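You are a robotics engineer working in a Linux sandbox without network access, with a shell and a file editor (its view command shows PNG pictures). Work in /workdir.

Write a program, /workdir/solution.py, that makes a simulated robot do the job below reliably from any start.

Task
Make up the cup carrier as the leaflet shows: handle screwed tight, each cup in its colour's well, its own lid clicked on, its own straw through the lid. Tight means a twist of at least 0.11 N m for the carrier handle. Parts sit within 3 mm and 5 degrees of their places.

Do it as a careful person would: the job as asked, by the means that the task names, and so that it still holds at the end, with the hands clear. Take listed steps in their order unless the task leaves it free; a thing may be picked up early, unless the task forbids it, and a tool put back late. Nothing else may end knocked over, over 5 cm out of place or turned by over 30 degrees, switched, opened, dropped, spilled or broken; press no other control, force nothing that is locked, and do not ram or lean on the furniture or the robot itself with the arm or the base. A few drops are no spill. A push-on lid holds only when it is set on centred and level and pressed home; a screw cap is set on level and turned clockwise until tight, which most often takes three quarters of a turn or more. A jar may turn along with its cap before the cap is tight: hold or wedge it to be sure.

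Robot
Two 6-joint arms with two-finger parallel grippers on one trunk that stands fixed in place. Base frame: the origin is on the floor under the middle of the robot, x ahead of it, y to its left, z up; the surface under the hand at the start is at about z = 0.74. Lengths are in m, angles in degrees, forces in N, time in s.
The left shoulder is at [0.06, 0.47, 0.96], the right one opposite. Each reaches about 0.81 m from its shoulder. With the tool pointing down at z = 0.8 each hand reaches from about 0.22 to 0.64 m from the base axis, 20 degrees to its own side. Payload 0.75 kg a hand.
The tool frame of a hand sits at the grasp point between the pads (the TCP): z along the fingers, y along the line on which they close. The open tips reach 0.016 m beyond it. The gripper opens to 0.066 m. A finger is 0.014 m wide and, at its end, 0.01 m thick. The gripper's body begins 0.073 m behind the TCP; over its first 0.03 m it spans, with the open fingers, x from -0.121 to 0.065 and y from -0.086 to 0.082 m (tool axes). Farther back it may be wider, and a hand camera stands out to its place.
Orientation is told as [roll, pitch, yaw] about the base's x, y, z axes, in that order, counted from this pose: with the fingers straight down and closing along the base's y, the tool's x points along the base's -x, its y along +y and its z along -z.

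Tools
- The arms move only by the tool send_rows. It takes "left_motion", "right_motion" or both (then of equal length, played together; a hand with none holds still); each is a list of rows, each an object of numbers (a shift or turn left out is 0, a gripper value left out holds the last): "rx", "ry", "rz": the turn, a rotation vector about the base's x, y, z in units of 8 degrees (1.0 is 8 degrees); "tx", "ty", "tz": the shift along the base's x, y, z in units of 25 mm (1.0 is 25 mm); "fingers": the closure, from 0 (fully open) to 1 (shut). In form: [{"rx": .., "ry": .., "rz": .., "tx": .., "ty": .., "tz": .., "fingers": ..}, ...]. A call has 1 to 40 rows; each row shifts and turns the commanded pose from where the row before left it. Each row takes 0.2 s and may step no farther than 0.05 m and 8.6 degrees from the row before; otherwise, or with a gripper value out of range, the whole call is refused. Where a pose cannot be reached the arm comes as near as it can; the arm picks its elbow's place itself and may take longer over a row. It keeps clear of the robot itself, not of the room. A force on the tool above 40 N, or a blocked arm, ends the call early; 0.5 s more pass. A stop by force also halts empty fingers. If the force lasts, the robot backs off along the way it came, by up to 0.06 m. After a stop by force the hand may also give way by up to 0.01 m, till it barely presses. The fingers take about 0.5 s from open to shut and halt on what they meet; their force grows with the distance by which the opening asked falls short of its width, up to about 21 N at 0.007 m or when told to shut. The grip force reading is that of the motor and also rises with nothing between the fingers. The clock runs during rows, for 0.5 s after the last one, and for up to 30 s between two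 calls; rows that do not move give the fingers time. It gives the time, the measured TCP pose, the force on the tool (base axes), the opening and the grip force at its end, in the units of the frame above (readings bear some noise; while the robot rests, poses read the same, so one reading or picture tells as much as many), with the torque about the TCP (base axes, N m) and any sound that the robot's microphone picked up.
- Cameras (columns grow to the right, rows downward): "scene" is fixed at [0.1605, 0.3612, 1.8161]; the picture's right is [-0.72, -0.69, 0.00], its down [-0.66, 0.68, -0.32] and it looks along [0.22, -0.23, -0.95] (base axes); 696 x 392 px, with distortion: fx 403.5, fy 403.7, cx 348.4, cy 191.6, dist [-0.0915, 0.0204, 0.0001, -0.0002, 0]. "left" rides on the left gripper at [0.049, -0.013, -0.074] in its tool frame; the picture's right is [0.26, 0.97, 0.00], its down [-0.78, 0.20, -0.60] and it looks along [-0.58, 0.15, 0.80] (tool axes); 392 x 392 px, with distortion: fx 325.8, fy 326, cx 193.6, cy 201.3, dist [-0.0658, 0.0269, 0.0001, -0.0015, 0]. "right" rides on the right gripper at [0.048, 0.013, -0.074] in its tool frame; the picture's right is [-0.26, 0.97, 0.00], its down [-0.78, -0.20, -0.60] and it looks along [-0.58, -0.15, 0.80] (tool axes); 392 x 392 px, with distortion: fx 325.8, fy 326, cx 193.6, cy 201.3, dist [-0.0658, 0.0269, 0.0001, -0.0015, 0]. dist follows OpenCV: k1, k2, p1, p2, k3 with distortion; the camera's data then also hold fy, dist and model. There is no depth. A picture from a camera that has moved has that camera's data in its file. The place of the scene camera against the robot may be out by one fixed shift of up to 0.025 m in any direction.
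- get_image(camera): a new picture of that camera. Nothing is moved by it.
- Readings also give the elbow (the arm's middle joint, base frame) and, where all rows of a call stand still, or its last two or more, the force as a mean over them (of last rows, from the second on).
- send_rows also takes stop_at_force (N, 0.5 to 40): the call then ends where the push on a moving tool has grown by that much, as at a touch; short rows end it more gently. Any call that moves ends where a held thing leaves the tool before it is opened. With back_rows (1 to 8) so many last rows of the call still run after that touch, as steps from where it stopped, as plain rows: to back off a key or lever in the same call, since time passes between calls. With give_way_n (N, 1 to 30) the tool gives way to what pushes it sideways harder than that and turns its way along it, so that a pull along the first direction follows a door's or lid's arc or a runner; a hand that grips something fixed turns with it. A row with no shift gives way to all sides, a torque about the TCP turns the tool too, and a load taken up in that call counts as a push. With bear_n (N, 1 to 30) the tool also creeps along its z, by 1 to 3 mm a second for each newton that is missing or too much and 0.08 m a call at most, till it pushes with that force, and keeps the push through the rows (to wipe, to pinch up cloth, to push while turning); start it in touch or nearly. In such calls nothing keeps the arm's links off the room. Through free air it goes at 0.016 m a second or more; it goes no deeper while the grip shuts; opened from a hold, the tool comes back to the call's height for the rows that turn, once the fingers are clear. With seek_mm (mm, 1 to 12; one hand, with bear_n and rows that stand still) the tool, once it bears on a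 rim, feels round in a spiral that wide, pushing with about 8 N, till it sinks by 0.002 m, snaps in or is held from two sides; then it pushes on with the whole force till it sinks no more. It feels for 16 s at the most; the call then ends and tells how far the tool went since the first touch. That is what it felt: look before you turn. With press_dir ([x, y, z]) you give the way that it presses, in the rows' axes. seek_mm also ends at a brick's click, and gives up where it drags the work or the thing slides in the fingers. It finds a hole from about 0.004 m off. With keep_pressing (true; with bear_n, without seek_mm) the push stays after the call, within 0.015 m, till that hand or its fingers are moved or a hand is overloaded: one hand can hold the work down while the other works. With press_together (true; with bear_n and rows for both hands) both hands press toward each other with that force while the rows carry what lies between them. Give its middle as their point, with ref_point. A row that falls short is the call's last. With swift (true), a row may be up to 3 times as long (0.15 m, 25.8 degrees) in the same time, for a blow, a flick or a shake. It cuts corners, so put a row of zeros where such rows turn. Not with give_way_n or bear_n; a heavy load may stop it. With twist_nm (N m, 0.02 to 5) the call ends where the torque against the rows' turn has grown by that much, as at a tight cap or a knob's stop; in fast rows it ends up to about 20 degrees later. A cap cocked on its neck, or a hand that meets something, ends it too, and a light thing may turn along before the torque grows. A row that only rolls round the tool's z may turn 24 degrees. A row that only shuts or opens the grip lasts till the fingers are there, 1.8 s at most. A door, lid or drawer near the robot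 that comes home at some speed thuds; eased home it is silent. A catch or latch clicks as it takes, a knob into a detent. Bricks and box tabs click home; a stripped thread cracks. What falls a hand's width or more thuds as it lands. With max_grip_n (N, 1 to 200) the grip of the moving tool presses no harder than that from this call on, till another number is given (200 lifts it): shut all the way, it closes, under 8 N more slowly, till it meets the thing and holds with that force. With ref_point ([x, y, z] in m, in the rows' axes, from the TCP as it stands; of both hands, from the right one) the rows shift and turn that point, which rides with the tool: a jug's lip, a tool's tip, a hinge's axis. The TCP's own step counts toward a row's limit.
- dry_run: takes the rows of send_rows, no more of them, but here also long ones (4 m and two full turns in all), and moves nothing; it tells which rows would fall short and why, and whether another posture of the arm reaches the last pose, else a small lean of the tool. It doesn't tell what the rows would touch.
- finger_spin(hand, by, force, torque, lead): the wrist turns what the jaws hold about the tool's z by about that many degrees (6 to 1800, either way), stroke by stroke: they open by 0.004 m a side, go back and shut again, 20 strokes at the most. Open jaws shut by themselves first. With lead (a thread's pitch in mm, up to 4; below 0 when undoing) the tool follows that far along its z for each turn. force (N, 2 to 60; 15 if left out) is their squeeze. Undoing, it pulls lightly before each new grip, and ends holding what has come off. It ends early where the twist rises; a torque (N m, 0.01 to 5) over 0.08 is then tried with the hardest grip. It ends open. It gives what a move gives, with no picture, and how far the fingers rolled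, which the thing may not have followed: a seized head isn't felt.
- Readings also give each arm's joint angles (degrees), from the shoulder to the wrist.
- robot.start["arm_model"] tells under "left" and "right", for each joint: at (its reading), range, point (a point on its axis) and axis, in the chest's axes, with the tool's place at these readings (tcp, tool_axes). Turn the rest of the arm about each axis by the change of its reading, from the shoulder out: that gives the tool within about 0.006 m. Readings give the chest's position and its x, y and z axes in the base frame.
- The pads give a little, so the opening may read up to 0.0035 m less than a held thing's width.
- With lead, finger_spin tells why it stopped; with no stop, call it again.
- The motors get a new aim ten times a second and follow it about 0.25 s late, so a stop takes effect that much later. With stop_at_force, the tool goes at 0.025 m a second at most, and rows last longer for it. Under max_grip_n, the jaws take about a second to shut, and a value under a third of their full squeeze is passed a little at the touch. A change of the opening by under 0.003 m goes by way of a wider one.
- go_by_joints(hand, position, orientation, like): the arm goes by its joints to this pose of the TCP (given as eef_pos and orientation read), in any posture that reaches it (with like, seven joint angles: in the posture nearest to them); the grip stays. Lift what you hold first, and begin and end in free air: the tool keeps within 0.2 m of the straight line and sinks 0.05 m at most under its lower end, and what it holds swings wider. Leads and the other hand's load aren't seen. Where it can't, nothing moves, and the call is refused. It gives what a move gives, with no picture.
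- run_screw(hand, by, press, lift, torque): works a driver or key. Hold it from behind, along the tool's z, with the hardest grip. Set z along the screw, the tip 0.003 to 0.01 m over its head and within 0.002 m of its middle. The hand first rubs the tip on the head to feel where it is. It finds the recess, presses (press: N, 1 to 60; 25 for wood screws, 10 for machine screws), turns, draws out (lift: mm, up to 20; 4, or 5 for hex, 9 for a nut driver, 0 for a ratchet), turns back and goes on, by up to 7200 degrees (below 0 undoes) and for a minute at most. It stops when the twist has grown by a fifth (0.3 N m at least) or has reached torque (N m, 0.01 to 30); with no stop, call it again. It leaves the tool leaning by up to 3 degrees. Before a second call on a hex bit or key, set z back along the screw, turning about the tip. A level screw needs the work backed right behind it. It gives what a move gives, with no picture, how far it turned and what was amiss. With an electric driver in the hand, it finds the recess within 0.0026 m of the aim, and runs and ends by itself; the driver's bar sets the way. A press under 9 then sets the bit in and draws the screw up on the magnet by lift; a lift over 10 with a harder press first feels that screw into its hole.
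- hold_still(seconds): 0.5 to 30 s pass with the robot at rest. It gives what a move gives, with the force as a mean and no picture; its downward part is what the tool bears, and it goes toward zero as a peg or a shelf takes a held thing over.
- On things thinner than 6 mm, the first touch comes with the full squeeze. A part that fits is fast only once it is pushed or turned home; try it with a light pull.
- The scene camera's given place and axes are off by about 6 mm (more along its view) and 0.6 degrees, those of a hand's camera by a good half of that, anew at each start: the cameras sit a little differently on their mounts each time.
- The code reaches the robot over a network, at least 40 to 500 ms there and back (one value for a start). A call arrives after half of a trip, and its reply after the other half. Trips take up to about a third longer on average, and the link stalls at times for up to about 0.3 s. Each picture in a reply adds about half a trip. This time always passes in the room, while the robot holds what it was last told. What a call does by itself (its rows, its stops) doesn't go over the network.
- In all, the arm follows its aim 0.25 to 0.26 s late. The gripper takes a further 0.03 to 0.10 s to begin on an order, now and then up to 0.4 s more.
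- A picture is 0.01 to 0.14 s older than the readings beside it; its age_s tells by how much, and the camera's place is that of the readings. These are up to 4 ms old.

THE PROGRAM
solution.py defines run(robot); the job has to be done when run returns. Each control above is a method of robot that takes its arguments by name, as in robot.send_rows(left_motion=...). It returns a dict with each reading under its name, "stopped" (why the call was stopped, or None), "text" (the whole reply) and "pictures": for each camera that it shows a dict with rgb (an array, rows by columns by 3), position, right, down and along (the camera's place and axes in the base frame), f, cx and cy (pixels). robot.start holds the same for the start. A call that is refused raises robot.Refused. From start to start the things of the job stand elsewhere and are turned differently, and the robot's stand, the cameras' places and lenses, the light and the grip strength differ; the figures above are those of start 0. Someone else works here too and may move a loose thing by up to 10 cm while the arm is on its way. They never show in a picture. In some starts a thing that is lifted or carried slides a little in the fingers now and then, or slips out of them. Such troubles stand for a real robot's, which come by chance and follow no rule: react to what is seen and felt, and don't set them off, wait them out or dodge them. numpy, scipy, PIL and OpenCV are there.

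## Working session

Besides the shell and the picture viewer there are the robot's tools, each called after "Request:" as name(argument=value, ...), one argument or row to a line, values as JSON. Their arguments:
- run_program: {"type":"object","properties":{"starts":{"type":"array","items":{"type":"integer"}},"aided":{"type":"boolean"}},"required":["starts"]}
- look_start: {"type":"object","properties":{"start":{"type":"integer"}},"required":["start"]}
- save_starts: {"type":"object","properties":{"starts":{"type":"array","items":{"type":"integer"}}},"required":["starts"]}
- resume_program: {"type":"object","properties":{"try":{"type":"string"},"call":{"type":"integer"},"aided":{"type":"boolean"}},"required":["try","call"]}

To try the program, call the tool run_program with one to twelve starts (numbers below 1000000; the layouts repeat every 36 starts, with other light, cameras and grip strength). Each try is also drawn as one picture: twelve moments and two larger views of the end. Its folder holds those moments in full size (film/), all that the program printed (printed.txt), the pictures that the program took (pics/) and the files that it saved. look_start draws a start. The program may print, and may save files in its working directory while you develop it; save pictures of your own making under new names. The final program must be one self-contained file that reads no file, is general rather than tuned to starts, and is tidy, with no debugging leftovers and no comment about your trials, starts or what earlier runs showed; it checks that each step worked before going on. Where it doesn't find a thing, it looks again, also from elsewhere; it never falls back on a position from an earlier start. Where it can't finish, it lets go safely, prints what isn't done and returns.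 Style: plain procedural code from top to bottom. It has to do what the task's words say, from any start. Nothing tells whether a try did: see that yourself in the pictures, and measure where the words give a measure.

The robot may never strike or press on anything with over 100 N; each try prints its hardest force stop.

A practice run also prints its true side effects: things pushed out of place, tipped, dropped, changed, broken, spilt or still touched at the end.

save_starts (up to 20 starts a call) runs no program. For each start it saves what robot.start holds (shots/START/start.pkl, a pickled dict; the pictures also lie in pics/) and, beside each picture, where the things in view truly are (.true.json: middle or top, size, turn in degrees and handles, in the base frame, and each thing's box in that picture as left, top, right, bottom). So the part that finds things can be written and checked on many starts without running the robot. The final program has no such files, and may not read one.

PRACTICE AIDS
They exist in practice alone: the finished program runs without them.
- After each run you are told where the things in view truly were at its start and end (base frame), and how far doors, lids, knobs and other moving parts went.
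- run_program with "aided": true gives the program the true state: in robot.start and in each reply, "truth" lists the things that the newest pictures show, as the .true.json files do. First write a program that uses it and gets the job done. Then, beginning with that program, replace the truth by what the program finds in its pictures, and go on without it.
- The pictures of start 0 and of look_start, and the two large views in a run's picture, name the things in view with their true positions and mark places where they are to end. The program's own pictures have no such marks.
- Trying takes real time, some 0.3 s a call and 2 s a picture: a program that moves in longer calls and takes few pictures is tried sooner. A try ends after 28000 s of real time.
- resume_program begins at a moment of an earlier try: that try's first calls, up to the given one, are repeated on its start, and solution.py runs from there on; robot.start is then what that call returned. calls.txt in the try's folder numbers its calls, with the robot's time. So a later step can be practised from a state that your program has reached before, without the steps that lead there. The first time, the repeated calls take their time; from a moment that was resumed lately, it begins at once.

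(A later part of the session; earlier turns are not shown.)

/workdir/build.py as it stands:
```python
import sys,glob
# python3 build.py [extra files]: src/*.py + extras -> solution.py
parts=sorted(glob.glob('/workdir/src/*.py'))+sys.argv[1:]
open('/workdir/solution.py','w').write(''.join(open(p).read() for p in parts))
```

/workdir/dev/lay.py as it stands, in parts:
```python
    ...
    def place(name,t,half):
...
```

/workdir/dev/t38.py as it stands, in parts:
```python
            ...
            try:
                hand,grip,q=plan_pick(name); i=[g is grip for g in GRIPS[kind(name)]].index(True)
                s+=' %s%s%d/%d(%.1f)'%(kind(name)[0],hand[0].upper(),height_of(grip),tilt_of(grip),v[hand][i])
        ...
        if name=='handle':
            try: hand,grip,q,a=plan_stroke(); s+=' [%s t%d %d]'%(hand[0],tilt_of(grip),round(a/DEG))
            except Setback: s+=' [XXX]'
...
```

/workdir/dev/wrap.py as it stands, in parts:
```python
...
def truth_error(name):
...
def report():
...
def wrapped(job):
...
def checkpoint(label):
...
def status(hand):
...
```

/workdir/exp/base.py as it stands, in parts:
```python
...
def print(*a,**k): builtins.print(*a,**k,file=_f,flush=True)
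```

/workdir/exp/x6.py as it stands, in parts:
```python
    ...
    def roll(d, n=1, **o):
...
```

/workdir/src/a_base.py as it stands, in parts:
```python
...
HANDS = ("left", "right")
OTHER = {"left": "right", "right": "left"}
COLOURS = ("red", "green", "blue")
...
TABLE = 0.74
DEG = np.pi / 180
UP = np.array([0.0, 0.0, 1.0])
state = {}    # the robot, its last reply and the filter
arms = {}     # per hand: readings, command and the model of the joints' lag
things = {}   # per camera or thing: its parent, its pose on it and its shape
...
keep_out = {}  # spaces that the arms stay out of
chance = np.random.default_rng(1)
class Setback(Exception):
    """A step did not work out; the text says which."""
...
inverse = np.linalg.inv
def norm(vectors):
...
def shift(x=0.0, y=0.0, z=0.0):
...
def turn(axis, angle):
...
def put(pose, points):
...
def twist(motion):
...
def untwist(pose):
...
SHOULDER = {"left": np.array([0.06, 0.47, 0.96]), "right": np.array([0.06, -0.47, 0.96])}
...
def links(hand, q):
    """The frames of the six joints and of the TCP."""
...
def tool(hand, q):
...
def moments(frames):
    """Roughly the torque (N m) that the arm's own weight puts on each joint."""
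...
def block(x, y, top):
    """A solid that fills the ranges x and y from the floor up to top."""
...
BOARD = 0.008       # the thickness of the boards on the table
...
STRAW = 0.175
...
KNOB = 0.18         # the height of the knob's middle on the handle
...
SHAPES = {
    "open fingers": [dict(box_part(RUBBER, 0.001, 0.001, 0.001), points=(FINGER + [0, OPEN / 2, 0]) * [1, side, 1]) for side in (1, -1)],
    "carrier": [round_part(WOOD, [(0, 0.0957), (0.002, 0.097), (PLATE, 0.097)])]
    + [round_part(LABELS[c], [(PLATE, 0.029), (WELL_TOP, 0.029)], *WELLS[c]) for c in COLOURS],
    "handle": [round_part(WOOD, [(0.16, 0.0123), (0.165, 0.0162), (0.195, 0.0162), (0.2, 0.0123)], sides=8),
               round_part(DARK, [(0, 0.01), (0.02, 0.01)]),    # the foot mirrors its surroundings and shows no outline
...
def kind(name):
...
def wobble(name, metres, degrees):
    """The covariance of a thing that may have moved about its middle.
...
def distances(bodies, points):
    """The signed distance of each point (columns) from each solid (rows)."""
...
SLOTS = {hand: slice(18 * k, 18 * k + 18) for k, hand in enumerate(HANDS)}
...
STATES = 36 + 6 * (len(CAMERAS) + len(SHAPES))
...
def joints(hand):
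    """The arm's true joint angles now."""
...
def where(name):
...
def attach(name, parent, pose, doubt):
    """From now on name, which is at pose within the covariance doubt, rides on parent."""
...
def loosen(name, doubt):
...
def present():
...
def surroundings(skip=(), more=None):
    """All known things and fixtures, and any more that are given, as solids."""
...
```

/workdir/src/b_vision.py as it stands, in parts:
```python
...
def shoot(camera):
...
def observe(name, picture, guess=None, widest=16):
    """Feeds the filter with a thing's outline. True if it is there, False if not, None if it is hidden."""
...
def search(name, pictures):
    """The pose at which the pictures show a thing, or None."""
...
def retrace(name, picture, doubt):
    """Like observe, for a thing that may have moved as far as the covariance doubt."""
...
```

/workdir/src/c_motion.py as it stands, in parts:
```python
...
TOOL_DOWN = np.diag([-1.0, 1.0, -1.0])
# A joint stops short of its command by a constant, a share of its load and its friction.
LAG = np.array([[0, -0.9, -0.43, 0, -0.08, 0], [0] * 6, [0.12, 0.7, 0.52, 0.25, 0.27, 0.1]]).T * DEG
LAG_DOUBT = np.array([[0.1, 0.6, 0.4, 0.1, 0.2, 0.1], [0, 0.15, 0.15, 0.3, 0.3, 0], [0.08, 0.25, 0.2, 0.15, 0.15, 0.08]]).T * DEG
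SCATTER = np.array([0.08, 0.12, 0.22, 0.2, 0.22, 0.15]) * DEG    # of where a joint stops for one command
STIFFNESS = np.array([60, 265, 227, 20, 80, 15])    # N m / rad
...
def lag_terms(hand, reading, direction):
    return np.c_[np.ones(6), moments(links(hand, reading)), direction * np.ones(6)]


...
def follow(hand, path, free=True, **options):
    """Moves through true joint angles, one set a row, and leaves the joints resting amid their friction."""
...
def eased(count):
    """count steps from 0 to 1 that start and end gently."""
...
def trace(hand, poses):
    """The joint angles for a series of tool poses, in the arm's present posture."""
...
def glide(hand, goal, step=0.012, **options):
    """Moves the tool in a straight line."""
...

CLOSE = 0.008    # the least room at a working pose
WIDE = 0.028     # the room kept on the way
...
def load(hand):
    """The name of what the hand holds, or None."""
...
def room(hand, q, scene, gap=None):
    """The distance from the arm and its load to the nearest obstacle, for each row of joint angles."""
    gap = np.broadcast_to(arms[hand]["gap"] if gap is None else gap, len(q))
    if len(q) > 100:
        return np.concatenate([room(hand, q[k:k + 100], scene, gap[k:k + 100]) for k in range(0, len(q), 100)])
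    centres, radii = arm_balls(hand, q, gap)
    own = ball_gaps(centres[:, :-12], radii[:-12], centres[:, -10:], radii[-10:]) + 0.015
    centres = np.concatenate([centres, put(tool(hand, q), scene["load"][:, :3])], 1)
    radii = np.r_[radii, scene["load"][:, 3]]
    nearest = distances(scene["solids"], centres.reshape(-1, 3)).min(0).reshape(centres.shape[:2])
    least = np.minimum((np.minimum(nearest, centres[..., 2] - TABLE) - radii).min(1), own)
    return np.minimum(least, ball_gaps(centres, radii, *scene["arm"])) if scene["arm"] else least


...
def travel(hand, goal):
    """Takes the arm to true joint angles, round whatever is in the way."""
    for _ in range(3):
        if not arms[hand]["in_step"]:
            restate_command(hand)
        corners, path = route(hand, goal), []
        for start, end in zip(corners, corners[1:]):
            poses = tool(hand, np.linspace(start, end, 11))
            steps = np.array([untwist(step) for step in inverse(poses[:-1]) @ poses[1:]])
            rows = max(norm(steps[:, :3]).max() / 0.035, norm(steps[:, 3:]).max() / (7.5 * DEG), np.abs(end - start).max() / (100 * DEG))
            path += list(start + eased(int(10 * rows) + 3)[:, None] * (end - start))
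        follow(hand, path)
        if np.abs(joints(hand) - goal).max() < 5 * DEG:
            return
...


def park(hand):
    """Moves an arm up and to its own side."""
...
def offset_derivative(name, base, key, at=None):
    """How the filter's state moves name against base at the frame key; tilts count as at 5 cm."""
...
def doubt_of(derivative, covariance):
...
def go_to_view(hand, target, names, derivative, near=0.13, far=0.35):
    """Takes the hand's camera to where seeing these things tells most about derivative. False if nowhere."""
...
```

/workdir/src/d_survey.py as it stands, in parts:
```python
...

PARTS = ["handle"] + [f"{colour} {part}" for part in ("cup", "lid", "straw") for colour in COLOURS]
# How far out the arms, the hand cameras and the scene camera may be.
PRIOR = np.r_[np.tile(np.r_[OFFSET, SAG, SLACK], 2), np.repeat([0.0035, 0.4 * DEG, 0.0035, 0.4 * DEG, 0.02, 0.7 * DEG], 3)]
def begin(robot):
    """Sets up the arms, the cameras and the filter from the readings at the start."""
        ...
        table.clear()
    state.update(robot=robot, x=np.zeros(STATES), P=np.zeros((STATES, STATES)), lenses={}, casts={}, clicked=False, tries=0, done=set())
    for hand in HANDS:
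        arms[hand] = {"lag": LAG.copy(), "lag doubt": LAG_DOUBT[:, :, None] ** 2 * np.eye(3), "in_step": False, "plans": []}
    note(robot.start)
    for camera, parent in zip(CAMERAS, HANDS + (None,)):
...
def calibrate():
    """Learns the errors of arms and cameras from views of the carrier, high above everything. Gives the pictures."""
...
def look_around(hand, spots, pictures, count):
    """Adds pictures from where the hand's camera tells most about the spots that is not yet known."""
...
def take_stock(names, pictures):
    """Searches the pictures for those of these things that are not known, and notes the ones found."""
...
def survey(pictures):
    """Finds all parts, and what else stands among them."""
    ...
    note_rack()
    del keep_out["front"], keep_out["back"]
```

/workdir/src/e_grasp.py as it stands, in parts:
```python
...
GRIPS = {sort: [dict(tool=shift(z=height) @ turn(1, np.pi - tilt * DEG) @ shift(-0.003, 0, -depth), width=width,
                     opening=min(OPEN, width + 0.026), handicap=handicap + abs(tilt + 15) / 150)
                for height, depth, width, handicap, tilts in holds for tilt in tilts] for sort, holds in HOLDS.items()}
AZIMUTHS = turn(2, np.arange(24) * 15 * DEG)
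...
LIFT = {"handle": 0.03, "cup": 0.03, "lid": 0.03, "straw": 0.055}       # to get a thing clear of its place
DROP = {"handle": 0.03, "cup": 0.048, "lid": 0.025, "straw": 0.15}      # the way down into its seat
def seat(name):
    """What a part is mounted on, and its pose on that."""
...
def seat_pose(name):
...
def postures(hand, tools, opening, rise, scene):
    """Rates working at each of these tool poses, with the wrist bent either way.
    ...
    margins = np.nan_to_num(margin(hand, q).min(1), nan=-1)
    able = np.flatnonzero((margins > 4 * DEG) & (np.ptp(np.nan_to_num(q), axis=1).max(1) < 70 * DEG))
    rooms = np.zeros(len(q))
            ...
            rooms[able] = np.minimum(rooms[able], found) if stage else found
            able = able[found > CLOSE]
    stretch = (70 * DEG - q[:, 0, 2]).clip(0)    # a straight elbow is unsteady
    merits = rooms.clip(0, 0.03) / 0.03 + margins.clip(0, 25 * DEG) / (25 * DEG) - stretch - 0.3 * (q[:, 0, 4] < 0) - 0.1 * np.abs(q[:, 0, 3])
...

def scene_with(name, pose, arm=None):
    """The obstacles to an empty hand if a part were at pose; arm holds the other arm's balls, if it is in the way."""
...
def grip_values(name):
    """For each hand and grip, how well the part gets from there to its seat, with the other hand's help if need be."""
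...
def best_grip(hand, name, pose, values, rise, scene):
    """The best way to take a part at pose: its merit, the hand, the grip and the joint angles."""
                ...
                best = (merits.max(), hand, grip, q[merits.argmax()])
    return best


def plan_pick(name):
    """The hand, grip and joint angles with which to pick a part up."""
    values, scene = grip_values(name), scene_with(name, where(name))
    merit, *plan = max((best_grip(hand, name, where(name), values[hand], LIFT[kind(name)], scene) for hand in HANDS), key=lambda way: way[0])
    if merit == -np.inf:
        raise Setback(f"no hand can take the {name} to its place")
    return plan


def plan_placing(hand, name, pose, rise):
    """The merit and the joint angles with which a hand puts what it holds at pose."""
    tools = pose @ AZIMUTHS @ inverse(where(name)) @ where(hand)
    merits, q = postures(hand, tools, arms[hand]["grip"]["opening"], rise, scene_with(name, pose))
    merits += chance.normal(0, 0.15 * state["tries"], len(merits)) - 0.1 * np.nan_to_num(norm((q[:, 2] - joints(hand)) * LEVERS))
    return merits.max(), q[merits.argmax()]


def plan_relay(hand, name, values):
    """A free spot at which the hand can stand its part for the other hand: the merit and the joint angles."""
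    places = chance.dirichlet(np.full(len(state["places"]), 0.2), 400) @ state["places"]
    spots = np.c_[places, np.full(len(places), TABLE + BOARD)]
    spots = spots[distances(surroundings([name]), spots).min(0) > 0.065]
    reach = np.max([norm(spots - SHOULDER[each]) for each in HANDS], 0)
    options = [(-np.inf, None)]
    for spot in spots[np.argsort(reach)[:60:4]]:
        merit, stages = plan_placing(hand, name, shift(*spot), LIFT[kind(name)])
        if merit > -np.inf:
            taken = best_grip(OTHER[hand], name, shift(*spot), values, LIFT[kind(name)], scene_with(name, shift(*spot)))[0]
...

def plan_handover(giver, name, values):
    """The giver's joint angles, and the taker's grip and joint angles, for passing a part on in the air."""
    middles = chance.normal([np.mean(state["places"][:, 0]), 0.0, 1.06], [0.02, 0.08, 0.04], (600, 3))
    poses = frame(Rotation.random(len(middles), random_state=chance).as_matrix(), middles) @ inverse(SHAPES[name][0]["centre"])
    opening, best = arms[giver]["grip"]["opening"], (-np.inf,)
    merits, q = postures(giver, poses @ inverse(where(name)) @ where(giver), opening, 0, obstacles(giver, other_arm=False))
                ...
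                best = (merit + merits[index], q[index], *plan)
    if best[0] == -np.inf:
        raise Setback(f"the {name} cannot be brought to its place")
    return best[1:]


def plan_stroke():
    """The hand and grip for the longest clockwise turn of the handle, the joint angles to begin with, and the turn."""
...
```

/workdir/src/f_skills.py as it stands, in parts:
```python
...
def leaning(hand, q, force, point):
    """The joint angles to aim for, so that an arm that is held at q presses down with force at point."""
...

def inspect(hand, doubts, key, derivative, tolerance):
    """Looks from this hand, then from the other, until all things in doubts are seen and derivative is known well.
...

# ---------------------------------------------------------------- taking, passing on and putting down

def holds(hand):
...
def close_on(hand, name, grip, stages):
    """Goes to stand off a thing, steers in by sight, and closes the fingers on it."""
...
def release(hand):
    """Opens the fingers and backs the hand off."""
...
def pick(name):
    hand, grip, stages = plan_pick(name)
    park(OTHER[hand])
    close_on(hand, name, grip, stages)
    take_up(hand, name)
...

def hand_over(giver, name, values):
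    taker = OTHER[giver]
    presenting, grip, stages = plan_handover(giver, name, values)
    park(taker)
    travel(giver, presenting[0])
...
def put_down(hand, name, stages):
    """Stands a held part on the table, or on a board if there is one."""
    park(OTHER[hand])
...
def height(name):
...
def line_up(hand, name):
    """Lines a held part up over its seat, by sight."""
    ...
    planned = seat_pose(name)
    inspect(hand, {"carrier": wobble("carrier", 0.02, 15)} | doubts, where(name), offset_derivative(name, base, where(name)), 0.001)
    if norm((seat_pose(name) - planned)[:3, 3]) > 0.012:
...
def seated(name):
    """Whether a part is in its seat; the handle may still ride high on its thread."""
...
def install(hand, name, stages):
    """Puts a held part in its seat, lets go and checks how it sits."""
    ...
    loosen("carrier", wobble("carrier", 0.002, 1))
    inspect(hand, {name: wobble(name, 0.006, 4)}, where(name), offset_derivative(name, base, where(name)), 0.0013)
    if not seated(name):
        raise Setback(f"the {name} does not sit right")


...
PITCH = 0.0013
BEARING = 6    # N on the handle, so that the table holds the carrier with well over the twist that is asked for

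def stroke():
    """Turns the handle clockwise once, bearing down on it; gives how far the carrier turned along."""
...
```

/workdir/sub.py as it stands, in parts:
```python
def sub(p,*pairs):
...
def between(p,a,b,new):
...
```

```bash
cd /workdir
python3 - <<'E'
from sub import *
between('src/c_motion.py','# A joint stops short','SCATTER =','''# A joint stops short of its command by a constant, a share of its load, its friction, and more friction under load.
LAG = np.array([[0, -0.2, -0.03, 0, -0.04, 0], [0, -0.127, -0.1, -0.38, -0.26, 0],
                [0.13, 0.25, 0.2, 0.17, 0.14, 0.12], [0, 0.071, 0.055, 0.15, 0.05, 0]]).T * DEG
LAG_DOUBT = np.array([[0.1, 0.15, 0.15, 0.1, 0.1, 0.1], [0, 0.03, 0.03, 0.15, 0.15, 0],
                      [0.06, 0.1, 0.1, 0.08, 0.08, 0.06], [0, 0.02, 0.02, 0.05, 0.05, 0]]).T * DEG
''')
sub('src/c_motion.py','''    return np.c_[np.ones(6), moments(links(hand, reading)), direction * np.ones(6)]''',
'''    loads = moments(links(hand, reading))
    return np.c_[np.ones(6), loads, direction * np.ones(6), direction * np.abs(loads)]''',
'''    centres = np.concatenate([centres, put(tool(hand, q), scene["load"][:, :3])], 1)
    radii = np.r_[radii, scene["load"][:, 3]]
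''','''    carried = put(tool(hand, q), scene["load"][:, :3])
    over_table = carried[..., 0].min(1, initial=np.inf) - state["front edge"]    # so that what slips stays on it
    centres, radii = np.concatenate([centres, carried], 1), np.r_[radii, scene["load"][:, 3]]
''','''    least = np.minimum((np.minimum(nearest, centres[..., 2] - TABLE) - radii).min(1), own)
''','''    least = np.min([(np.minimum(nearest, centres[..., 2] - TABLE) - radii).min(1), own, over_table], 0)
''','''CLOSE = 0.008    # the least room at a working pose''','''CLOSE = 0.008    # the room wanted at a working pose''')
sub('src/d_survey.py','np.eye(3), "in_step"','np.eye(4), "in_step"',
'''    state.update(robot=robot, x=np.zeros(STATES), P=np.zeros((STATES, STATES)), lenses={}, casts={}, clicked=False, tries=0, done=set())
''','''    state.update({"robot": robot, "x": np.zeros(STATES), "P": np.zeros((STATES, STATES)), "lenses": {}, "casts": {},
                  "front edge": 0, "clicked": False, "screwed": 0, "tight": False, "tries": 0, "done": set()})
''','''    del keep_out["front"], keep_out["back"]
''','''    del keep_out["front"], keep_out["back"]
    state["places"] = np.array([where(name)[:2, 3] for name in present() if name != "tray"])
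    state["front edge"] = state["places"][:, 0].min() - 0.07
''','''PARTS = ["handle"] + [f"{colour} {part}" for part in ("cup", "lid", "straw") for colour in COLOURS]
''','''STEPS = [["handle"]] + [[f"{colour} {part}" for colour in COLOURS] for part in ("cup", "lid", "straw")]
PARTS = sum(STEPS, [])
''')
sub('src/e_grasp.py','(margins > 4 * DEG)','(margins > 3 * DEG)','able = able[found > CLOSE]','able = able[found > 0.003]')
between('src/e_grasp.py','    stretch = ','def scene_with','''    roomy = rooms.clip(0, 0.03) / 0.03 - 3 * (1 - rooms / CLOSE).clip(0)
    awkward = 1.4 * (70 * DEG - q[:, 0, 2]).clip(0) + 0.3 * (q[:, 0, 4] < 0) + 0.1 * np.abs(q[:, 0, 3])    # a straight elbow is unsteady
    return np.where(rooms > 0.003, roomy + margins.clip(0, 25 * DEG) / (25 * DEG) - awkward, -np.inf), q


''')
between('src/e_grasp.py','def plan_pick','def plan_placing','''def plan_pick(name):
    """The best way to pick a part up, as best_grip gives it."""
    values, scene = grip_values(name), scene_with(name, where(name))
    return max((best_grip(hand, name, where(name), values[hand], LIFT[kind(name)], scene) for hand in HANDS), key=lambda way: way[0])


def plan_step(names):
    """How far to turn the carrier clockwise so that a seat comes handy, and which of these parts to fetch then."""
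    base, wishes = things["carrier"]["base"], []
    for merit, name in sorted(((plan_pick(name)[0], name) for name in names), reverse=True):
        wish = 0
        for angle in np.arange(40, 360, 40) * DEG:
            cost = 0.6 + 0.15 * angle
            if state["tight"] and merit + cost < 3:
                things["carrier"]["base"] = base @ turn(2, -angle)
                merit, wish = max((merit, wish), (plan_pick(name)[0] - cost, angle))
        things["carrier"]["base"] = base
        if merit > -np.inf and wish == 0:
            return 0, name
        if merit > -np.inf:
            wishes.append((wish, name))
    if not wishes:
        raise Setback(f"no hand can take the {names[0]} to its place")
    return min(wishes)


''')
between('src/e_grasp.py','def plan_relay','def plan_handover','''def plan_put_down(hand, name, values):
    """Where the hand can stand its part, or lay its straw, for the other hand to take: the merit and the joint angles."""
    places = chance.dirichlet(np.full(len(state["places"]), 0.2), 400) @ state["places"]
    poses = shift(*places.T, TABLE + BOARD)
    if kind(name) == "straw":
        poses = poses @ turn(2, chance.uniform(0, 2 * np.pi, len(poses))) @ shift(-STRAW / 2, 0, 0.004) @ turn(1, np.pi / 2)
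    axes = put(poses, np.outer(np.linspace(0, 2 * SHAPES[name][0]["centre"][2, 3], 4), UP))
    free = distances(surroundings([name]), axes.reshape(-1, 3)).min(0).reshape(-1, 4).min(1) > (0.03 if kind(name) == "straw" else 0.065)
    reach = np.max([norm(places - SHOULDER[each][:2]) for each in HANDS], 0)
    poses = poses[free & (axes[..., 0].min(1) > state["front edge"] + 0.07)]
    options = [(-np.inf, None)]
    for pose in poses[np.argsort(reach)[:len(poses)]]:
        pass
''')
between('src/e_grasp.py','    reach = np.max([norm(places','def plan_handover','''    poses = poses[free & (axes[..., 0].min(1) > state["front edge"] + 0.07)]
    poses = poses[np.argsort(np.max([norm(poses[:, :3, 3] - SHOULDER[each]) for each in HANDS], 0))]
    options = [(-np.inf, None)]
    for pose in poses[(np.linspace(0, 0.9, 18) ** 2 * len(poses)).astype(int)] if len(poses) else []:
        merit, stages = plan_placing(hand, name, pose, LIFT[kind(name)])
        if merit > -np.inf:
            taken = best_grip(OTHER[hand], name, pose, values, LIFT[kind(name)], scene_with(name, pose))[0]
            options.append((merit + max(taken, -10), stages))
    return max(options, key=lambda option: option[0])


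''')
sub('src/e_grasp.py','''    if best[0] == -np.inf:
        raise Setback(f"the {name} cannot be brought to its place")
    return best[1:]
''','''    return best
''','''    """The giver's joint angles, and the taker's grip and joint angles, for passing a part on in the air."""''',
'''    """How to pass a part on in the air: the merit, the giver's joint angles, and the taker's grip and joint angles."""''',
'(-np.inf,)','(-np.inf, None, None, None)')
between('src/e_grasp.py','def plan_stroke',None,'''def plan_stroke(most):
    """The hand and grip for a long clockwise turn of the handle, the joint angles to begin with, and the turn."""
    count, options = len(AZIMUTHS), []
    scene = scene_with("handle", where("handle"))
    riders = [name for name in state["done"] if name != "handle"]    # these turn along with the hand
    sweep = scene | dict(solids=surroundings(riders, keep_out))
    following = np.roll(np.arange(2 * count).reshape(2, count), 1, axis=1).ravel()
    for hand in HANDS:
        for grip in (grip for grip in GRIPS["handle"] if grip["width"] > 0.02):
            tools = where("handle") @ AZIMUTHS @ grip["tool"]
            merits, q = postures(hand, tools, grip["opening"], 0, sweep)
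            starts = postures(hand, tools, grip["opening"], 0, scene)[0] if riders else merits
            linked = (merits > -np.inf) & (merits[following] > -np.inf) & (np.abs(q[following, 0] - q[:, 0]).max(1) < 40 * DEG)
            for first in np.flatnonzero(linked & (starts > -np.inf)):
                chain, angle = [first], 0
                while linked[chain[-1]] and angle < most:
                    chain.append(following[chain[-1]])
                    angle = min(angle + 2 * np.pi / count, most)
                    on_facets = first % 3 == 0
                    worth = np.log(angle) + 0.25 * min(merits[chain].min(), starts[first]) - 0.3 * grip["handicap"] + 0.15 * on_facets
                    options.append((worth + chance.normal(0, 0.04 * state["tries"]), hand, grip, q[first], angle))
    if not options:
        raise Setback("no hand can turn the handle")
    return max(options, key=lambda option: option[0])[1:]
''')
sub('src/f_skills.py','''    for _ in range(3):
        glide(hand, goal)''','''    for _ in range(4):
        glide(hand, goal)''')
between('src/f_skills.py','def inspect','# ---------------------------------------------------------------- taking','''def inspect(hand, doubts, name, base, tolerance):
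    """Looks from this hand, then from the other, until it is known within tolerance how name stands against base.

    doubts holds the things to look for, with how far each may have moved since it was last seen.
    """
    unseen, derivative = dict(doubts), offset_derivative(name, base, where(name))
    for look in range(5):
        viewer = OTHER[hand] if look else hand
        if look and not go_to_view(viewer, where(name)[:3, 3], list(doubts), derivative):
            break
        picture = shoot(viewer + " camera")
        for each in doubts:
            if each not in unseen:
                observe(each, picture)
            elif retrace(each, picture, unseen[each]):
                del unseen[each]
        if not unseen and (doubt_of(derivative, state["P"]) < tolerance or look >= 2):
            break
    if unseen:
        raise Setback(f"the {next(iter(unseen))} is not where it should be")


''')
sub('src/f_skills.py','''    hand, grip, stages = plan_pick(name)
    park(OTHER[hand])
''','''    merit, hand, grip, stages = plan_pick(name)
    if merit == -np.inf:
        raise Setback(f"no hand can take the {name} to its place")
    park(OTHER[hand])
''','''def hand_over(giver, name, values):
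    taker = OTHER[giver]
    presenting, grip, stages = plan_handover(giver, name, values)
''','''def hand_over(giver, name, presenting, grip, stages):
    taker = OTHER[giver]
''','''    """Stands a held part on the table, or on a board if there is one."""''','''    """Sets a held part on the table, or on a board if there is one."""''',
'''| doubts, where(name), offset_derivative(name, base, where(name)), 0.001)''','''| doubts, name, base, 0.001)''',
'''{name: wobble(name, 0.006, 4)}, where(name), offset_derivative(name, base, where(name)), 0.0013)''','''{name: wobble(name, 0.006, 4)}, name, base, 0.0013)''',
'''    for _ in range(3):
        line_up(hand, name)''','''    for _ in range(4):
        line_up(hand, name)''',
'''    if not seated(name):
        raise Setback(f"the {name} does not sit right")
''','''    if not seated(name) and kind(name) != "lid":    # a lid's click tells more than the pictures
        raise Setback(f"the {name} does not sit right")
    state["done"].add(name)
''')
between('src/f_skills.py','def stroke',None,'''def stroke(most):
    """Turns the handle clockwise once, bearing down on it; gives how far the carrier turned along."""
    hand, grip, stages, angle = plan_stroke(most)
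    park(OTHER[hand])
    close_on(hand, "handle", grip, stages)
    before = where("carrier")
    knob = where(hand) @ (inverse(where(hand)) @ where("handle") @ [0, 0, KNOB, 1] * [1, 0, 1, 1])
    turns = -angle * eased(int(angle / (5 * DEG)) + 2)
    path = trace(hand, shift(*knob[:2], turns * PITCH / (2 * np.pi)) @ turn(2, turns) @ shift(*-knob[:2]) @ where(hand))
    follow(hand, [leaning(hand, q, BEARING, knob[:3]) for q in path], free=False)
    ease_off(hand)
    release(hand)
    handle = inverse(before) @ where("handle") @ turn(2, -angle)
    expected = angle * state["tight"]
    things["carrier"]["base"] = before @ turn(2, -expected) @ inverse(twist(state["x"][SLOTS["carrier"]]))
    loosen("carrier", wobble("carrier", 0.005, 3))
    doubt = wobble("carrier", 0.015, 25 if state["tight"] else 120)
    if not retrace("carrier", shoot("scene camera"), doubt):
        inspect(hand, {"carrier": doubt}, "carrier", None, 1)
    turned = -untwist(inverse(before) @ where("carrier"))[5]
    along = (turned - angle / 2 + np.pi) % (2 * np.pi) + angle / 2 - np.pi
    attach("handle", "carrier", where("carrier") @ turn(2, along) @ handle, wobble("handle", 0.001, 0.5))
    state["screwed"] += angle - along
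    return along


def screw_tight():
    """Turns the handle until it is down on the carrier and takes that along."""
    while state["screwed"] < 7 * 2 * np.pi:
        if stroke(300 * DEG) > 20 * DEG:
            inspect("left", {"handle": wobble("handle", 0.003, 2)}, "handle", "carrier", 0.001)
            if state["screwed"] < 2 * 2 * np.pi and height("handle") > 0.0025:
                raise Setback("the handle binds before it is down")
            state["tight"] = True
            return
    raise Setback("the handle does not come tight")


def turn_carrier(angle):
    for _ in range(8):
        if angle > 20 * DEG:
            angle -= stroke(angle)
''')
E
cat > src/g_job.py <<'E'


# ---------------------------------------------------------------- taking stock again

def forget(name):
    for rider in present():
        if things[rider]["parent"] == name:
            attach(rider, None, where(rider), wobble(rider, 0.003, 2))
    del things[name]


def free_hand(hand):
    """After a setback, lifts what the hand still holds, or else opens it and backs it off."""
    if load(hand) and not holds(hand):
        forget(load(hand))
    if load(hand) and arms[hand]["plans"]:
        glide(hand, shift(z=max(DROP[kind(load(hand))] - height(load(hand)), 0)) @ where(hand), free=False)
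    elif not load(hand) and "grip" in arms[hand] and arms[hand]["gap"] < arms[hand]["grip"]["opening"] - 0.004:
        release(hand)
    arms[hand]["plans"] = []


def check_places(pictures):
    """Forgets the loose things that most pictures do not show where they were, and finds the carrier again."""
    for name in present():
        fixed = things[name]["parent"] in HANDS or name == "handle" and state["screwed"] > np.pi
        loosen(name, wobble(name, 0.002, 1))
        verdicts = [observe(name, picture) for picture in pictures]
        if fixed or verdicts.count(False) <= verdicts.count(True):
            continue
        if name != "carrier":
            forget(name)
        elif (pose := search(name, pictures)) is not None:
            attach(name, None, pose, wobble(name, 0.003, 2))


def look_again(spot):
    """Looks round spot, then ever wider until all parts are found, and notes which of them are in place."""
    hands = [hand for hand in HANDS if not load(hand)]
    for hand in hands:
        park(hand)
    keep_out["unknown"] = block((0.2, 2), (-2, 2), TABLE + 0.21)
    pictures = []
    try:
        for radius, count in ((0.08, 2), (0.2, 3), (0.4, 5)):
            spots = chance.normal([*spot[:2], TABLE + 0.05], [radius / 2, radius, 0.04], (100, 3)).clip((0.25, -0.55, TABLE), (0.8, 0.8, 1))
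            for hand in hands:
                look_around(hand, spots, pictures, count)
                park(hand)
            pictures.append(shoot("scene camera"))
            check_places(pictures)
            take_stock(["tray"] + PARTS, pictures)
            if all(name in things for name in PARTS):
                break
    finally:
        del keep_out["unknown"]
    for name in PARTS:
        sure = name in state["done"] and name in things and (kind(name) == "lid" or name == "handle" and state["screwed"] > np.pi)
        state["done"].discard(name)
        if sure or seated(name) and kind(name) != "lid":
            state["done"].add(name)
            if things[name]["parent"] is None:
                attach(name, seat(name)[0], where(name), wobble(name, 0.002, 1.5))


# ---------------------------------------------------------------- the job

def due():
    """The parts that are still to be mounted in the first open step of the leaflet."""
    return next(filter(None, ([name for name in step if name not in state["done"]] for step in STEPS)), [])


def deliver(hand, name):
    """Mounts a held part; if this grip will not do, passes it to the other hand or puts it down."""
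    if name in due() and state["tries"] % 3 != 2:
        merit, stages = plan_placing(hand, name, seat_pose(name), DROP[kind(name)])
        if merit > -1.5 - state["tries"]:
            return install(hand, name, stages)
    values = grip_values(name)[OTHER[hand]]
    merit, stages = plan_put_down(hand, name, values)
    if merit < -2:
        other_merit, *plan = plan_handover(hand, name, values)
        if other_merit - 2 > merit:
            return hand_over(hand, name, *plan)
    if stages is None:
        raise Setback(f"there is no room to put the {name} down")
    return put_down(hand, name, stages)


def work():
    """Takes the next step. False if none is left."""
    for hand in HANDS:
        if load(hand):
            state["spot"] = where("carrier")[:3, 3]
            deliver(hand, load(hand))
            return True
    if "handle" in state["done"] and not state["tight"]:
        screw_tight()
    elif due():
        names = [name for name in due() if name in things]
        if not names:
            raise Setback(f"the {due()[0]} is not to be seen")
        angle, name = plan_step(names)
        turn_carrier(angle)
        state["spot"] = where(name)[:3, 3]
        pick(name)
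    else:
        look_again(where("carrier")[:3, 3])
        return bool(due())
    return True


def leave():
    """Puts down whatever is still held, and takes both arms away."""
    for hand in HANDS:
        try:
            free_hand(hand)
            if name := load(hand):
                stages = plan_put_down(hand, name, np.full(len(GRIPS[kind(name)]), -np.inf))[1]
                if stages is not None:
                    put_down(hand, name, stages)
            park(hand)
        except (Setback, state["robot"].Refused) as setback:
            print(f"While leaving: {setback}")


def run(robot):
    begin(robot)
    survey(calibrate())
    upset, progress = False, 0
    for _ in range(80):
        try:
            if upset:
                for hand in HANDS:
                    free_hand(hand)
                look_again(state["spot"])
            upset = False
            if not work():
                break
        except (Setback, robot.Refused) as setback:
            print(f"Setback: {setback}")
            upset, state["tries"] = True, state["tries"] + 1
        if len(state["done"]) > progress:
            progress, state["tries"] = len(state["done"]), 0
        if state["tries"] > 7:
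            break
    leave()
    undone = [name for name in PARTS if name not in state["done"] or name == "handle" and not state["tight"]]
    print("Not done: " + ", ".join(undone) if undone else "The carrier is made up.")
E
cat > exp/x8.py <<'E'
def _logged(name, after):
    f = globals()[name]
    def g(*a, **k):
        try: r = f(*a, **k)
        except Setback as e:
            if not getattr(e, 'told', 0): L('== SETBACK in', name, e); e.told = 1
            raise
        s = after(r, *a)
        if s: L('==', name, s)
        return r
    globals()[name] = g
def _grip(g): return 'h%.0f t%.0f' % (1e3 * put(g['tool'], np.array([[.003, 0, .006]]))[0, 2], np.degrees(np.arctan2(g['tool'][0, 2], -g['tool'][2, 2])))
_logged('survey', lambda r, *a: (report(), checkpoint('survey')) and 'missing %s' % [n for n in PARTS if n not in things])
_logged('plan_step', lambda r, *a: '%.0f %s' % (r[0] / DEG, r[1]))
_logged('plan_stroke', lambda r, *a: '%s %s q %s %.0f' % (r[0], _grip(r[1]), (r[2][0] / DEG).round(), r[3] / DEG))
_logged('stroke', lambda r, *a: 'along %.0f total %.0f %s | %s' % (r / DEG, state['screwed'] / DEG, rel('handle', 'carrier'), truth_error('carrier')))
_logged('close_on', lambda r, h, n, g, st: '%s %s %s gap %.1f q %s' % (h, n, _grip(g), arms[h]['gap'] * 1e3, (joints(h) / DEG).round()) if things[n]['parent'] != 'carrier' else '')
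_logged('line_up', lambda r, h, n: '%s q %s' % (rel(n, seat(n)[0]), (joints(h) / DEG).round()))
_logged('lower', lambda r, h, n, above: '%.1f: %.1f %s' % (above * 1e3, r * 1e3, rel(n, seat(n)[0])))
_logged('press', lambda r, h, n, f: '%.1f %s' % (height(n) * 1e3, rel(n, seat(n)[0])))
_logged('install', lambda r, h, n, st: 'DONE %s | %s' % (rel(n, seat(n)[0]), truth_error(n)))
_logged('put_down', lambda r, h, n, st: truth_error(n))
_logged('hand_over', lambda r, h, n, *a: truth_error(n))
_logged('look_again', lambda r, *a: report() or 'missing %s done %d' % ([n for n in PARTS if n not in things], len(state['done'])))
_logged('forget', lambda r, n: n)
for _n in ('work', 'free_hand', 'pick'): _logged(_n, lambda *a: '')
_ease_off = ease_off
def ease_off(hand):
    L('=  before easing', status(hand)); _ease_off(hand)
run = wrapped(run)
E
python3 build.py; cd dev; sed -i 's/hand,grip,q=plan_pick(name); i=/ang,_=plan_step([name]); things["carrier"]["base"]=things["carrier"]["base"]@turn(2,-ang); v=grip_values(name); s+=" <%d>"%round(ang\/DEG) if ang else ""; m,hand,grip,q=plan_pick(name); i=/; s/hand,grip,q,a=plan_stroke()/state["tight"]=True; hand,grip,q,a=plan_stroke(300*DEG)/' t38.py; time (python3 t38.py 1 2 5 6 9 10 13 14 > /tmp/a.txt 2>&1 & python3 t38.py 17 18 19 21 29 32 34 11 > /tmp/b.txt 2>&1; wait); cat /tmp/a.txt /tmp/b.txt | sed 's/boardx.....//'
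```

```text
 1 car [ 0.44 -0.01]  | hR180/-30(1.4) [r t30 105] cL110/-15(1.4) <40> cL110/-30(1.2) <160> cL88/90(-0.0) <120> lL24/-20(1.1) lR24/-20(1.1) <120> lR24/-20(1.1) <120> sR160/-30(1.4) <120> sR160/-30(1.4) <120> sR160/-30(1.4)
 2 car [0.47 0.04]  | hR181/-45(1.2) [l t30 90] cL110/-30(1.3) cL111/-45(1.1) c XXX(-inf) lL24/-20(1.1) lR24/-20(1.0) <80> lR24/-30(1.0) s? s? s?
 5 car [0.49 0.13]  | hR181/-60(0.2) [l t30 135] <80> cL87/-60(0.8) cL111/-45(0.5) cL110/-15(1.3) lL24/-20(1.1) <120> lR24/-40(0.3) lL24/-40(0.6) sL160/-75(1.1) sR160/-60(1.0) sL160/-45(1.1)
 6 car [ 0.49 -0.01]  | hR181/-45(1.3) [l t45 90] cL110/-30(1.3) cL111/-45(0.6) <200> cL110/-30(1.3) <120> lL24/-30(1.0) lR24/-20(1.0) <120> lR24/-30(1.0) <160> sR160/-30(1.4) <120> sR160/-30(1.4) sR160/-60(0.8)
 9 car [ 0.46 -0.02]  | hR181/-45(1.3) [r t30 90] cL87/75(0.4) <80> cL110/-30(1.3) <120> cL110/-30(1.3) <120> lL24/-20(1.1) lR24/-20(1.1) <120> lR24/-20(1.1) <120> sR160/-30(1.4) <120> sR160/-30(1.4) <120> sR160/-30(1.4)
10 car [0.53 0.08]  | hR181/-60(0.4) [l t30 120] cL110/-30(1.3) cL110/-30(1.1) <120> cL111/-45(1.1) <160> lL24/-20(1.1) lR24/50(-0.2) <200> lR24/40(0.5) <120> sR160/-60(1.2) <120> sR160/-60(1.2) <80> sR160/-60(1.1)
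13 car [0.44 0.09]  | hR181/-60(1.1) [l t0 285] cL110/15(1.2) cL87/60(0.7) c XXX(0.5) lL22/0(1.2) lR24/-20(0.7) <120> lR24/-30(1.0) <80> sR160/-45(1.3) <120> sR160/-45(1.3) <120> sR160/-45(1.3)
14 car [0.59 0.03]  | hR181/-60(0.3) [l t45 60] <240> cL111/-45(1.1) <120> cL111/-45(1.1) <120> cL111/-45(1.1) <120> lL24/30(0.8) lR24/40(0.3) <160> lR24/40(0.5) <120> sR160/-60(1.1) <120> sR160/-60(1.1) <80> sR160/-60(1.1)
17 car [0.5  0.07]  | hR181/-75(0.7) [l t30 105] cL110/-30(1.3) cL111/-45(1.1) <120> cL25/90(-4.6) <160> lL24/-20(1.1) <80> lR24/30(0.8) <120> lR24/30(0.8) <120> sR160/-45(1.3) <80> sR160/-60(1.2) <160> sR160/-45(1.3)
18 car [0.44 0.19]  | hL181/-60(1.2) [l t0 255] cL87/-60(0.9) cL26/-120(-5.6) cL110/0(1.1) lL24/-20(1.1) lR24/50(-0.1) lL24/-30(1.0) sL160/-45(1.3) sL160/-45(1.3) sL160/-60(1.2)
19 car [0.44 0.01]  | hR181/-45(1.3) [l t30 105] cL110/-15(1.4) c XXX(1.4) <200> cL110/-15(1.4) <80> lL24/-20(1.1) lR24/-30(1.0) <160> lR24/-20(1.1) <120> sR160/-30(1.4) <120> sR160/-30(1.4) <120> sR160/-30(1.4)
21 car [ 0.51 -0.03]  | hR181/-45(1.3) [r t30 90] cL110/-30(1.2) <80> cL110/-30(1.2) <120> cL110/-30(1.2) <120> lL24/-30(1.0) lR24/-30(1.0) <160> lR24/-20(1.1) <120> sR160/-30(1.4) <120> sR160/-30(1.4) <40> sR160/-45(1.3)
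29 car [0.5  0.19]  | hR181/-75(-4.5) [l t0 270] cL110/-30(1.2) cL87/-60(0.9) cL111/-45(0.4) lL24/-20(1.1) lL24/-20(1.1) lL24/-40(0.6) sL160/-60(1.2) sL160/60(1.0) sL160/-60(1.2)
32 car [ 0.48 -0.01]  | hR181/75(0.8) [l t45 90] cL110/-30(1.3) c XXX(1.4) <160> cL110/-30(1.2) <120> lL24/-30(1.0) lR24/30(0.8) <160> lR24/-20(1.0) <160> sR160/-30(1.4) <120> sR160/-30(1.4) sR160/-60(0.8)
34 car [ 0.49 -0.01]  | hR181/-45(1.3) [l t45 90] <120> cL110/-30(1.3) <120> cL87/-60(0.8) <120> cL110/-30(1.3) <120> lL24/-30(1.0) lR24/-20(0.9) <160> lR24/-20(1.1) <120> sR160/-30(1.4) <120> sR160/-30(1.4) <40> sR160/-45(1.3)
11 car [0.48 0.24]  | hL181/-45(1.3) [l t0 270] cL110/-30(1.2) cL110/-15(1.3) cL110/0(1.0) lL24/-20(1.1) lL24/-30(1.0) lR22/0(-1.6) sL160/-45(1.3) sL160/45(1.1) sL160/-45(1.2)
real	3m50.722s
user	7m31.065s
sys	0m3.624s
```

```bash
cd /workdir; python3 build.py dev/wrap.py exp/x8.py
```

```text
(no output)
```

Request:
run_program(
  starts=[0,9],
  aided=true,
)

```text
start 0: the program ran to its end; ended at 1106 s after 332 calls; force stops 0; side effects: none; picture: runs/023_start0/film.png
truly, at the start (base frame, m): cup carrier middle [0.381, 0.134, 0.763], turned -100.0 degrees; juice cup middle [0.411, 0.566, 0.799], turned 2.0 degrees; cup straw middle [0.435, -0.13, 0.835], turned -90.0 degrees; juice cup middle [0.402, 0.413, 0.807], turned -179.0 degrees; cup straw middle [0.525, -0.065, 0.835], turned -90.0 degrees; juice cup middle [0.584, 0.463, 0.807], turned -105.0 degrees; cup straw middle [0.435, -0.06, 0.835], turned -90.0 degrees; carrier handle middle [0.597, -0.181, 0.84], turned 1.0 degrees; cup lid middle [0.32, 0.324, 0.759], turned 33.0 degrees; cup lid middle [0.45, -0.285, 0.755], turned 115.0 degrees; cup lid middle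 [0.334, -0.248, 0.759], turned -80.0 degrees; lid board middle [0.425, -0.135, 0.764], turned -90.0 degrees; cup board middle [0.425, 0.395, 0.744], turned -90.0 degrees; carrier leaflet middle [0.716, 0.167, 0.873], turned -89.0 degrees
truly, at the end (base frame, m): cup carrier middle [0.356, 0.134, 0.763], turned 143.0 degrees; juice cup middle [0.411, 0.566, 0.799], turned 2.0 degrees; cup straw middle [0.435, -0.13, 0.835], turned -90.0 degrees; juice cup middle [0.402, 0.413, 0.807], turned -179.0 degrees; cup straw middle [0.525, -0.065, 0.835], turned -90.0 degrees; juice cup middle [0.584, 0.463, 0.807], turned -105.0 degrees; cup straw middle [0.435, -0.06, 0.835], turned -90.0 degrees; carrier handle middle [0.356, 0.134, 0.854], turned -103.0 degrees; cup lid middle [0.32, 0.324, 0.759], turned 33.0 degrees; cup lid middle [0.45, -0.285, 0.755], turned 115.0 degrees; cup lid middle [0.334, -0.248, 0.759], turned -80.0 degrees; cup board middle [0.425, 0.395, 0.744], turned -90.0 degrees
Setback: the left arm was stopped: stopped in row 25 (left hand): the held thing left the tool; the commanded pose is now the measured one
Setback: the left arm was stopped: stopped in row 39 (left hand): the held thing left the tool; the commanded pose is now the measured one
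Setback: the left arm was stopped: stopped in row 26 (left hand): the held thing left the tool; the commanded pose is now the measured one
Setback: the left arm was stopped: stopped in row 11 (left hand): the held thing left the tool; the commanded pose is now the measured one
Setback: the handle is not where it was
Setback: the left arm was stopped: stopped in row 29 (left hand): the held thing left the tool; the commanded pose is now the measured one
Setback: the handle is not where it was
Setback: the left arm was stopped: stopped in row 27 (left hand): the held thing left the tool; the commanded pose is now the measured one
Not done: handle, red cup, green cup, blue cup, red lid, green lid, blue lid, red straw, green straw, blue straw

start 9: the program ran to its end; ended at 2595 s after 973 calls; force stops 0; side effects: none; picture: runs/023_start9/film.png
truly, at the start (base frame, m): cup carrier middle [0.46, -0.02, 0.763], turned -90.0 degrees; juice cup middle [0.46, 0.426, 0.763], turned -159.0 degrees; cup straw middle [0.485, -0.28, 0.835], turned -90.0 degrees; juice cup middle [0.552, 0.16, 0.807], turned 155.0 degrees; cup straw middle [0.575, -0.215, 0.835], turned -90.0 degrees; juice cup middle [0.533, 0.288, 0.807], turned -34.0 degrees; cup straw middle [0.485, -0.21, 0.835], turned -90.0 degrees; carrier handle middle [0.63, -0.123, 0.84], turned -89.0 degrees; cup lid middle [0.399, 0.291, 0.759], turned -156.0 degrees; cup lid middle [0.42, -0.21, 0.759], turned -37.0 degrees; cup lid middle [0.327, -0.304, 0.759], turned 112.0 degrees; fresh cartridge middle [0.54, 0.768, 0.825], turned -90.0 degrees; lid board middle [0.475, -0.285, 0.764], turned -90.0 degrees; filter hood middle [0.54, 0.805, 0.839], turned -90.0 degrees;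 fresh cartridge middle [0.54, 0.842, 0.825], turned -90.0 degrees; scrap tray middle [0.535, 0.561, 0.755], turned -90.0 degrees
truly, at the end (base frame, m): cup carrier middle [0.421, -0.042, 0.763], turned 112.0 degrees; juice cup middle [0.47, -0.081, 0.813], turned -10.0 degrees; cup straw middle [0.485, -0.28, 0.835], turned -90.0 degrees; juice cup middle [0.428, 0.019, 0.813], turned -26.0 degrees; cup straw middle [0.575, -0.215, 0.835], turned -90.0 degrees; juice cup middle [0.364, -0.065, 0.813], turned -127.0 degrees; cup straw middle [0.485, -0.21, 0.835], turned -90.0 degrees; carrier handle middle [0.421, -0.042, 0.854], turned -178.0 degrees; cup lid middle [0.399, 0.291, 0.759], turned -156.0 degrees; cup lid middle [0.428, 0.019, 0.876], turned -38.0 degrees; cup lid middle [0.364, -0.065, 0.876], turned -60.0 degrees; scrap tray middle [0.535, 0.561, 0.755], turned -90.0 degrees; lid board middle [0.475, -0.285, 0.764], turned -90.0 degrees
Setback: the handle does not sit right
Setback: the handle does not sit right
Setback: the carrier has moved
Setback: the carrier has moved
Setback: the red cup is not where it was
Setback: the red cup is not where it was
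Setback: the red cup is not where it was
Setback: the red cup is not where it was
Setback: the carrier is not where it should be
Setback: the carrier is not where it should be
in look_again
    attach(name, seat(name)[0], where(name), wobble(name, 0.002, 1.5))
    ~~~~~~^^^^^^^^^^^^^^^^^^^^^^^^^^^^^^^^^^^^^^^^^^^^^^^^^^^^^^^^^^^^
  File "solution.py", line 312, in attach
    things[name] = dict(parent=parent, base=inverse(where(parent)) @ pose)
                                                    ~~~~~^^^^^^^^
  File "solution.py", line 307, in where
    return locate(name)[0]
           ~~~~~~^^^^^^
  File "solution.py", line 300, in locate
    parent, derivative = locate(things[name]["parent"], at)
                                ~~~~~~^^^^^^
KeyError: 'green cup'
```

```bash
cd /workdir; grep "==\|= \|HEARD\|ARMPRESS" runs/023_start0/log.txt | cut -c1-190 | head -48
```

```text
[58 200s] == survey missing []
[58 201s] == plan_step 0 handle
[67 232s] == close_on right handle h181 t-60 gap 29.8 q [14. 39. 76. 69. 53. 80.]
[75 265s] == line_up handle in carrier: [ 0.6  0.4 38.5] tilt 0.2 q [ 54.  40.  67.  58.  31. 109.]
[76 269s] == lower 5.5: 5.8 handle in carrier: [ 1.5 -0.9 19.3] tilt 0.1
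[77 273s] =  before easing right gap 29.1 grip 20.5 F [2.1, 2.6, 6.1] T [0.2, 0.25, 0.11]
[78 274s] == press 5.8 handle in carrier: [ 2.3 -0.4 19.3] tilt 0.3
[85 290s] == install DONE handle in carrier: [ 0.6 -0.4 19. ] tilt 0.2 | [383.2 135.1 859.8] err [3.2 1.1 1.8] tilt 0.5/0 yaw 17.0 age 0
[85 291s] == plan_stroke left h180 t0 q [ -46.   22.   81.    0.   76. -130.] 270
[96 327s] =  before easing left gap 29.0 grip 21.2 F [3.6, -2.5, 2.0] T [0.0, 0.05, 0.02]
[101 336s] == stroke along -0 total 270 handle in carrier: [ 1.1  0.7 18.8] tilt 0.1 | [384.5 134.2 763.1] err [4.5 0.2 0.1] tilt 0.3/0 yaw -100.0 age 0
[101 336s] == plan_stroke left h180 t0 q [ -46.   23.   80.   -0.   76. -130.] 270
[114 371s] =  before easing left gap 29.1 grip 20.8 F [6.7, -6.1, 7.1] T [0.32, 0.27, 0.01]
[119 380s] == stroke along 1 total 539 handle in carrier: [ 1.1  0.4 17.9] tilt 0.0 | [383.1 134.4 762.6] err [ 4.1  0.4 -0.4] tilt 0.3/0 yaw -100.0 age 0
[119 380s] == plan_stroke left h180 t0 q [ -46.   23.   81.   -0.   76. -130.] 270
[134 425s] =  before easing left gap 29.4 grip 21.2 F [6.2, -5.4, 3.2] T [-0.04, 0.12, -0.03]
[139 434s] == stroke along -1 total 810 handle in carrier: [ 1.1  0.7 16.8] tilt 0.1 | [381.8 136.2 762.5] err [ 3.8  0.2 -0.5] tilt 0.3/0 yaw -100.0 age 0
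[139 434s] == plan_stroke left h180 t0 q [ -46.   22.   82.   -0.   76. -130.] 270
[152 474s] =  before easing left gap 29.1 grip 21.1 F [-0.4, 0.3, 0.2] T [-0.39, -0.34, 0.21]
[156 480s] == stroke along -0 total 1081 handle in carrier: [ 1.1  0.8 15.8] tilt 0.1 | [378.5 138.  762.5] err [ 2.5  1.  -0.5] tilt 0.3/0 yaw -100.0 age 0
[156 481s] == plan_stroke left h180 t0 q [ -46.   22.   83.   -0.   75. -131.] 270
[168 502s] == SETBACK in stroke the left arm was stopped: stopped in row 25 (left hand): the held thing left the tool; the commanded pose is now the measured one
[183 544s] == look_again missing [] done 1
[183 544s] == plan_stroke left h180 t0 q [ -47.   20.   85.   -0.   75. -160.] 300
[192 570s] == SETBACK in stroke the left arm was stopped: stopped in row 39 (left hand): the held thing left the tool; the commanded pose is now the measured one
[207 606s] == look_again missing [] done 1
[207 606s] == plan_stroke left h180 t0 q [ -46.   24.   79.    0.   77. -119.] 255
[216 625s] == SETBACK in stroke the left arm was stopped: stopped in row 26 (left hand): the held thing left the tool; the commanded pose is now the measured one
[233 672s] == look_again missing [] done 1
[233 672s] == plan_stroke left h180 t0 q [ -47.   23.   80.   -0.   76. -105.] 240
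[244 697s] == SETBACK in stroke the left arm was stopped: stopped in row 11 (left hand): the held thing left the tool; the commanded pose is now the measured one
[261 743s] == look_again missing [] done 1
[261 743s] == plan_stroke left h180 t0 q [ -46.   23.   80.    0.   77. -115.] 240
[264 749s] == SETBACK in close_on the handle is not where it was
[276 781s] == look_again missing [] done 1
[276 781s] == plan_stroke left h180 t0 q [ -46.   23.   81.   -1.   75. -143.] 285
[284 798s] == SETBACK in stroke the left arm was stopped: stopped in row 29 (left hand): the held thing left the tool; the commanded pose is now the measured one
[299 838s] == look_again missing [] done 1
[299 839s] == plan_stroke left h180 t0 q [ -47.   22.   82.    0.   76. -117.] 270
[302 844s] == SETBACK in close_on the handle is not where it was
[316 889s] == look_again missing [] done 1
[316 890s] == plan_stroke left h180 t0 q [-47.  23.  81.   0.  76. -69.] 210
[328 913s] == SETBACK in stroke the left arm was stopped: stopped in row 27 (left hand): the held thing left the tool; the commanded pose is now the measured one
```

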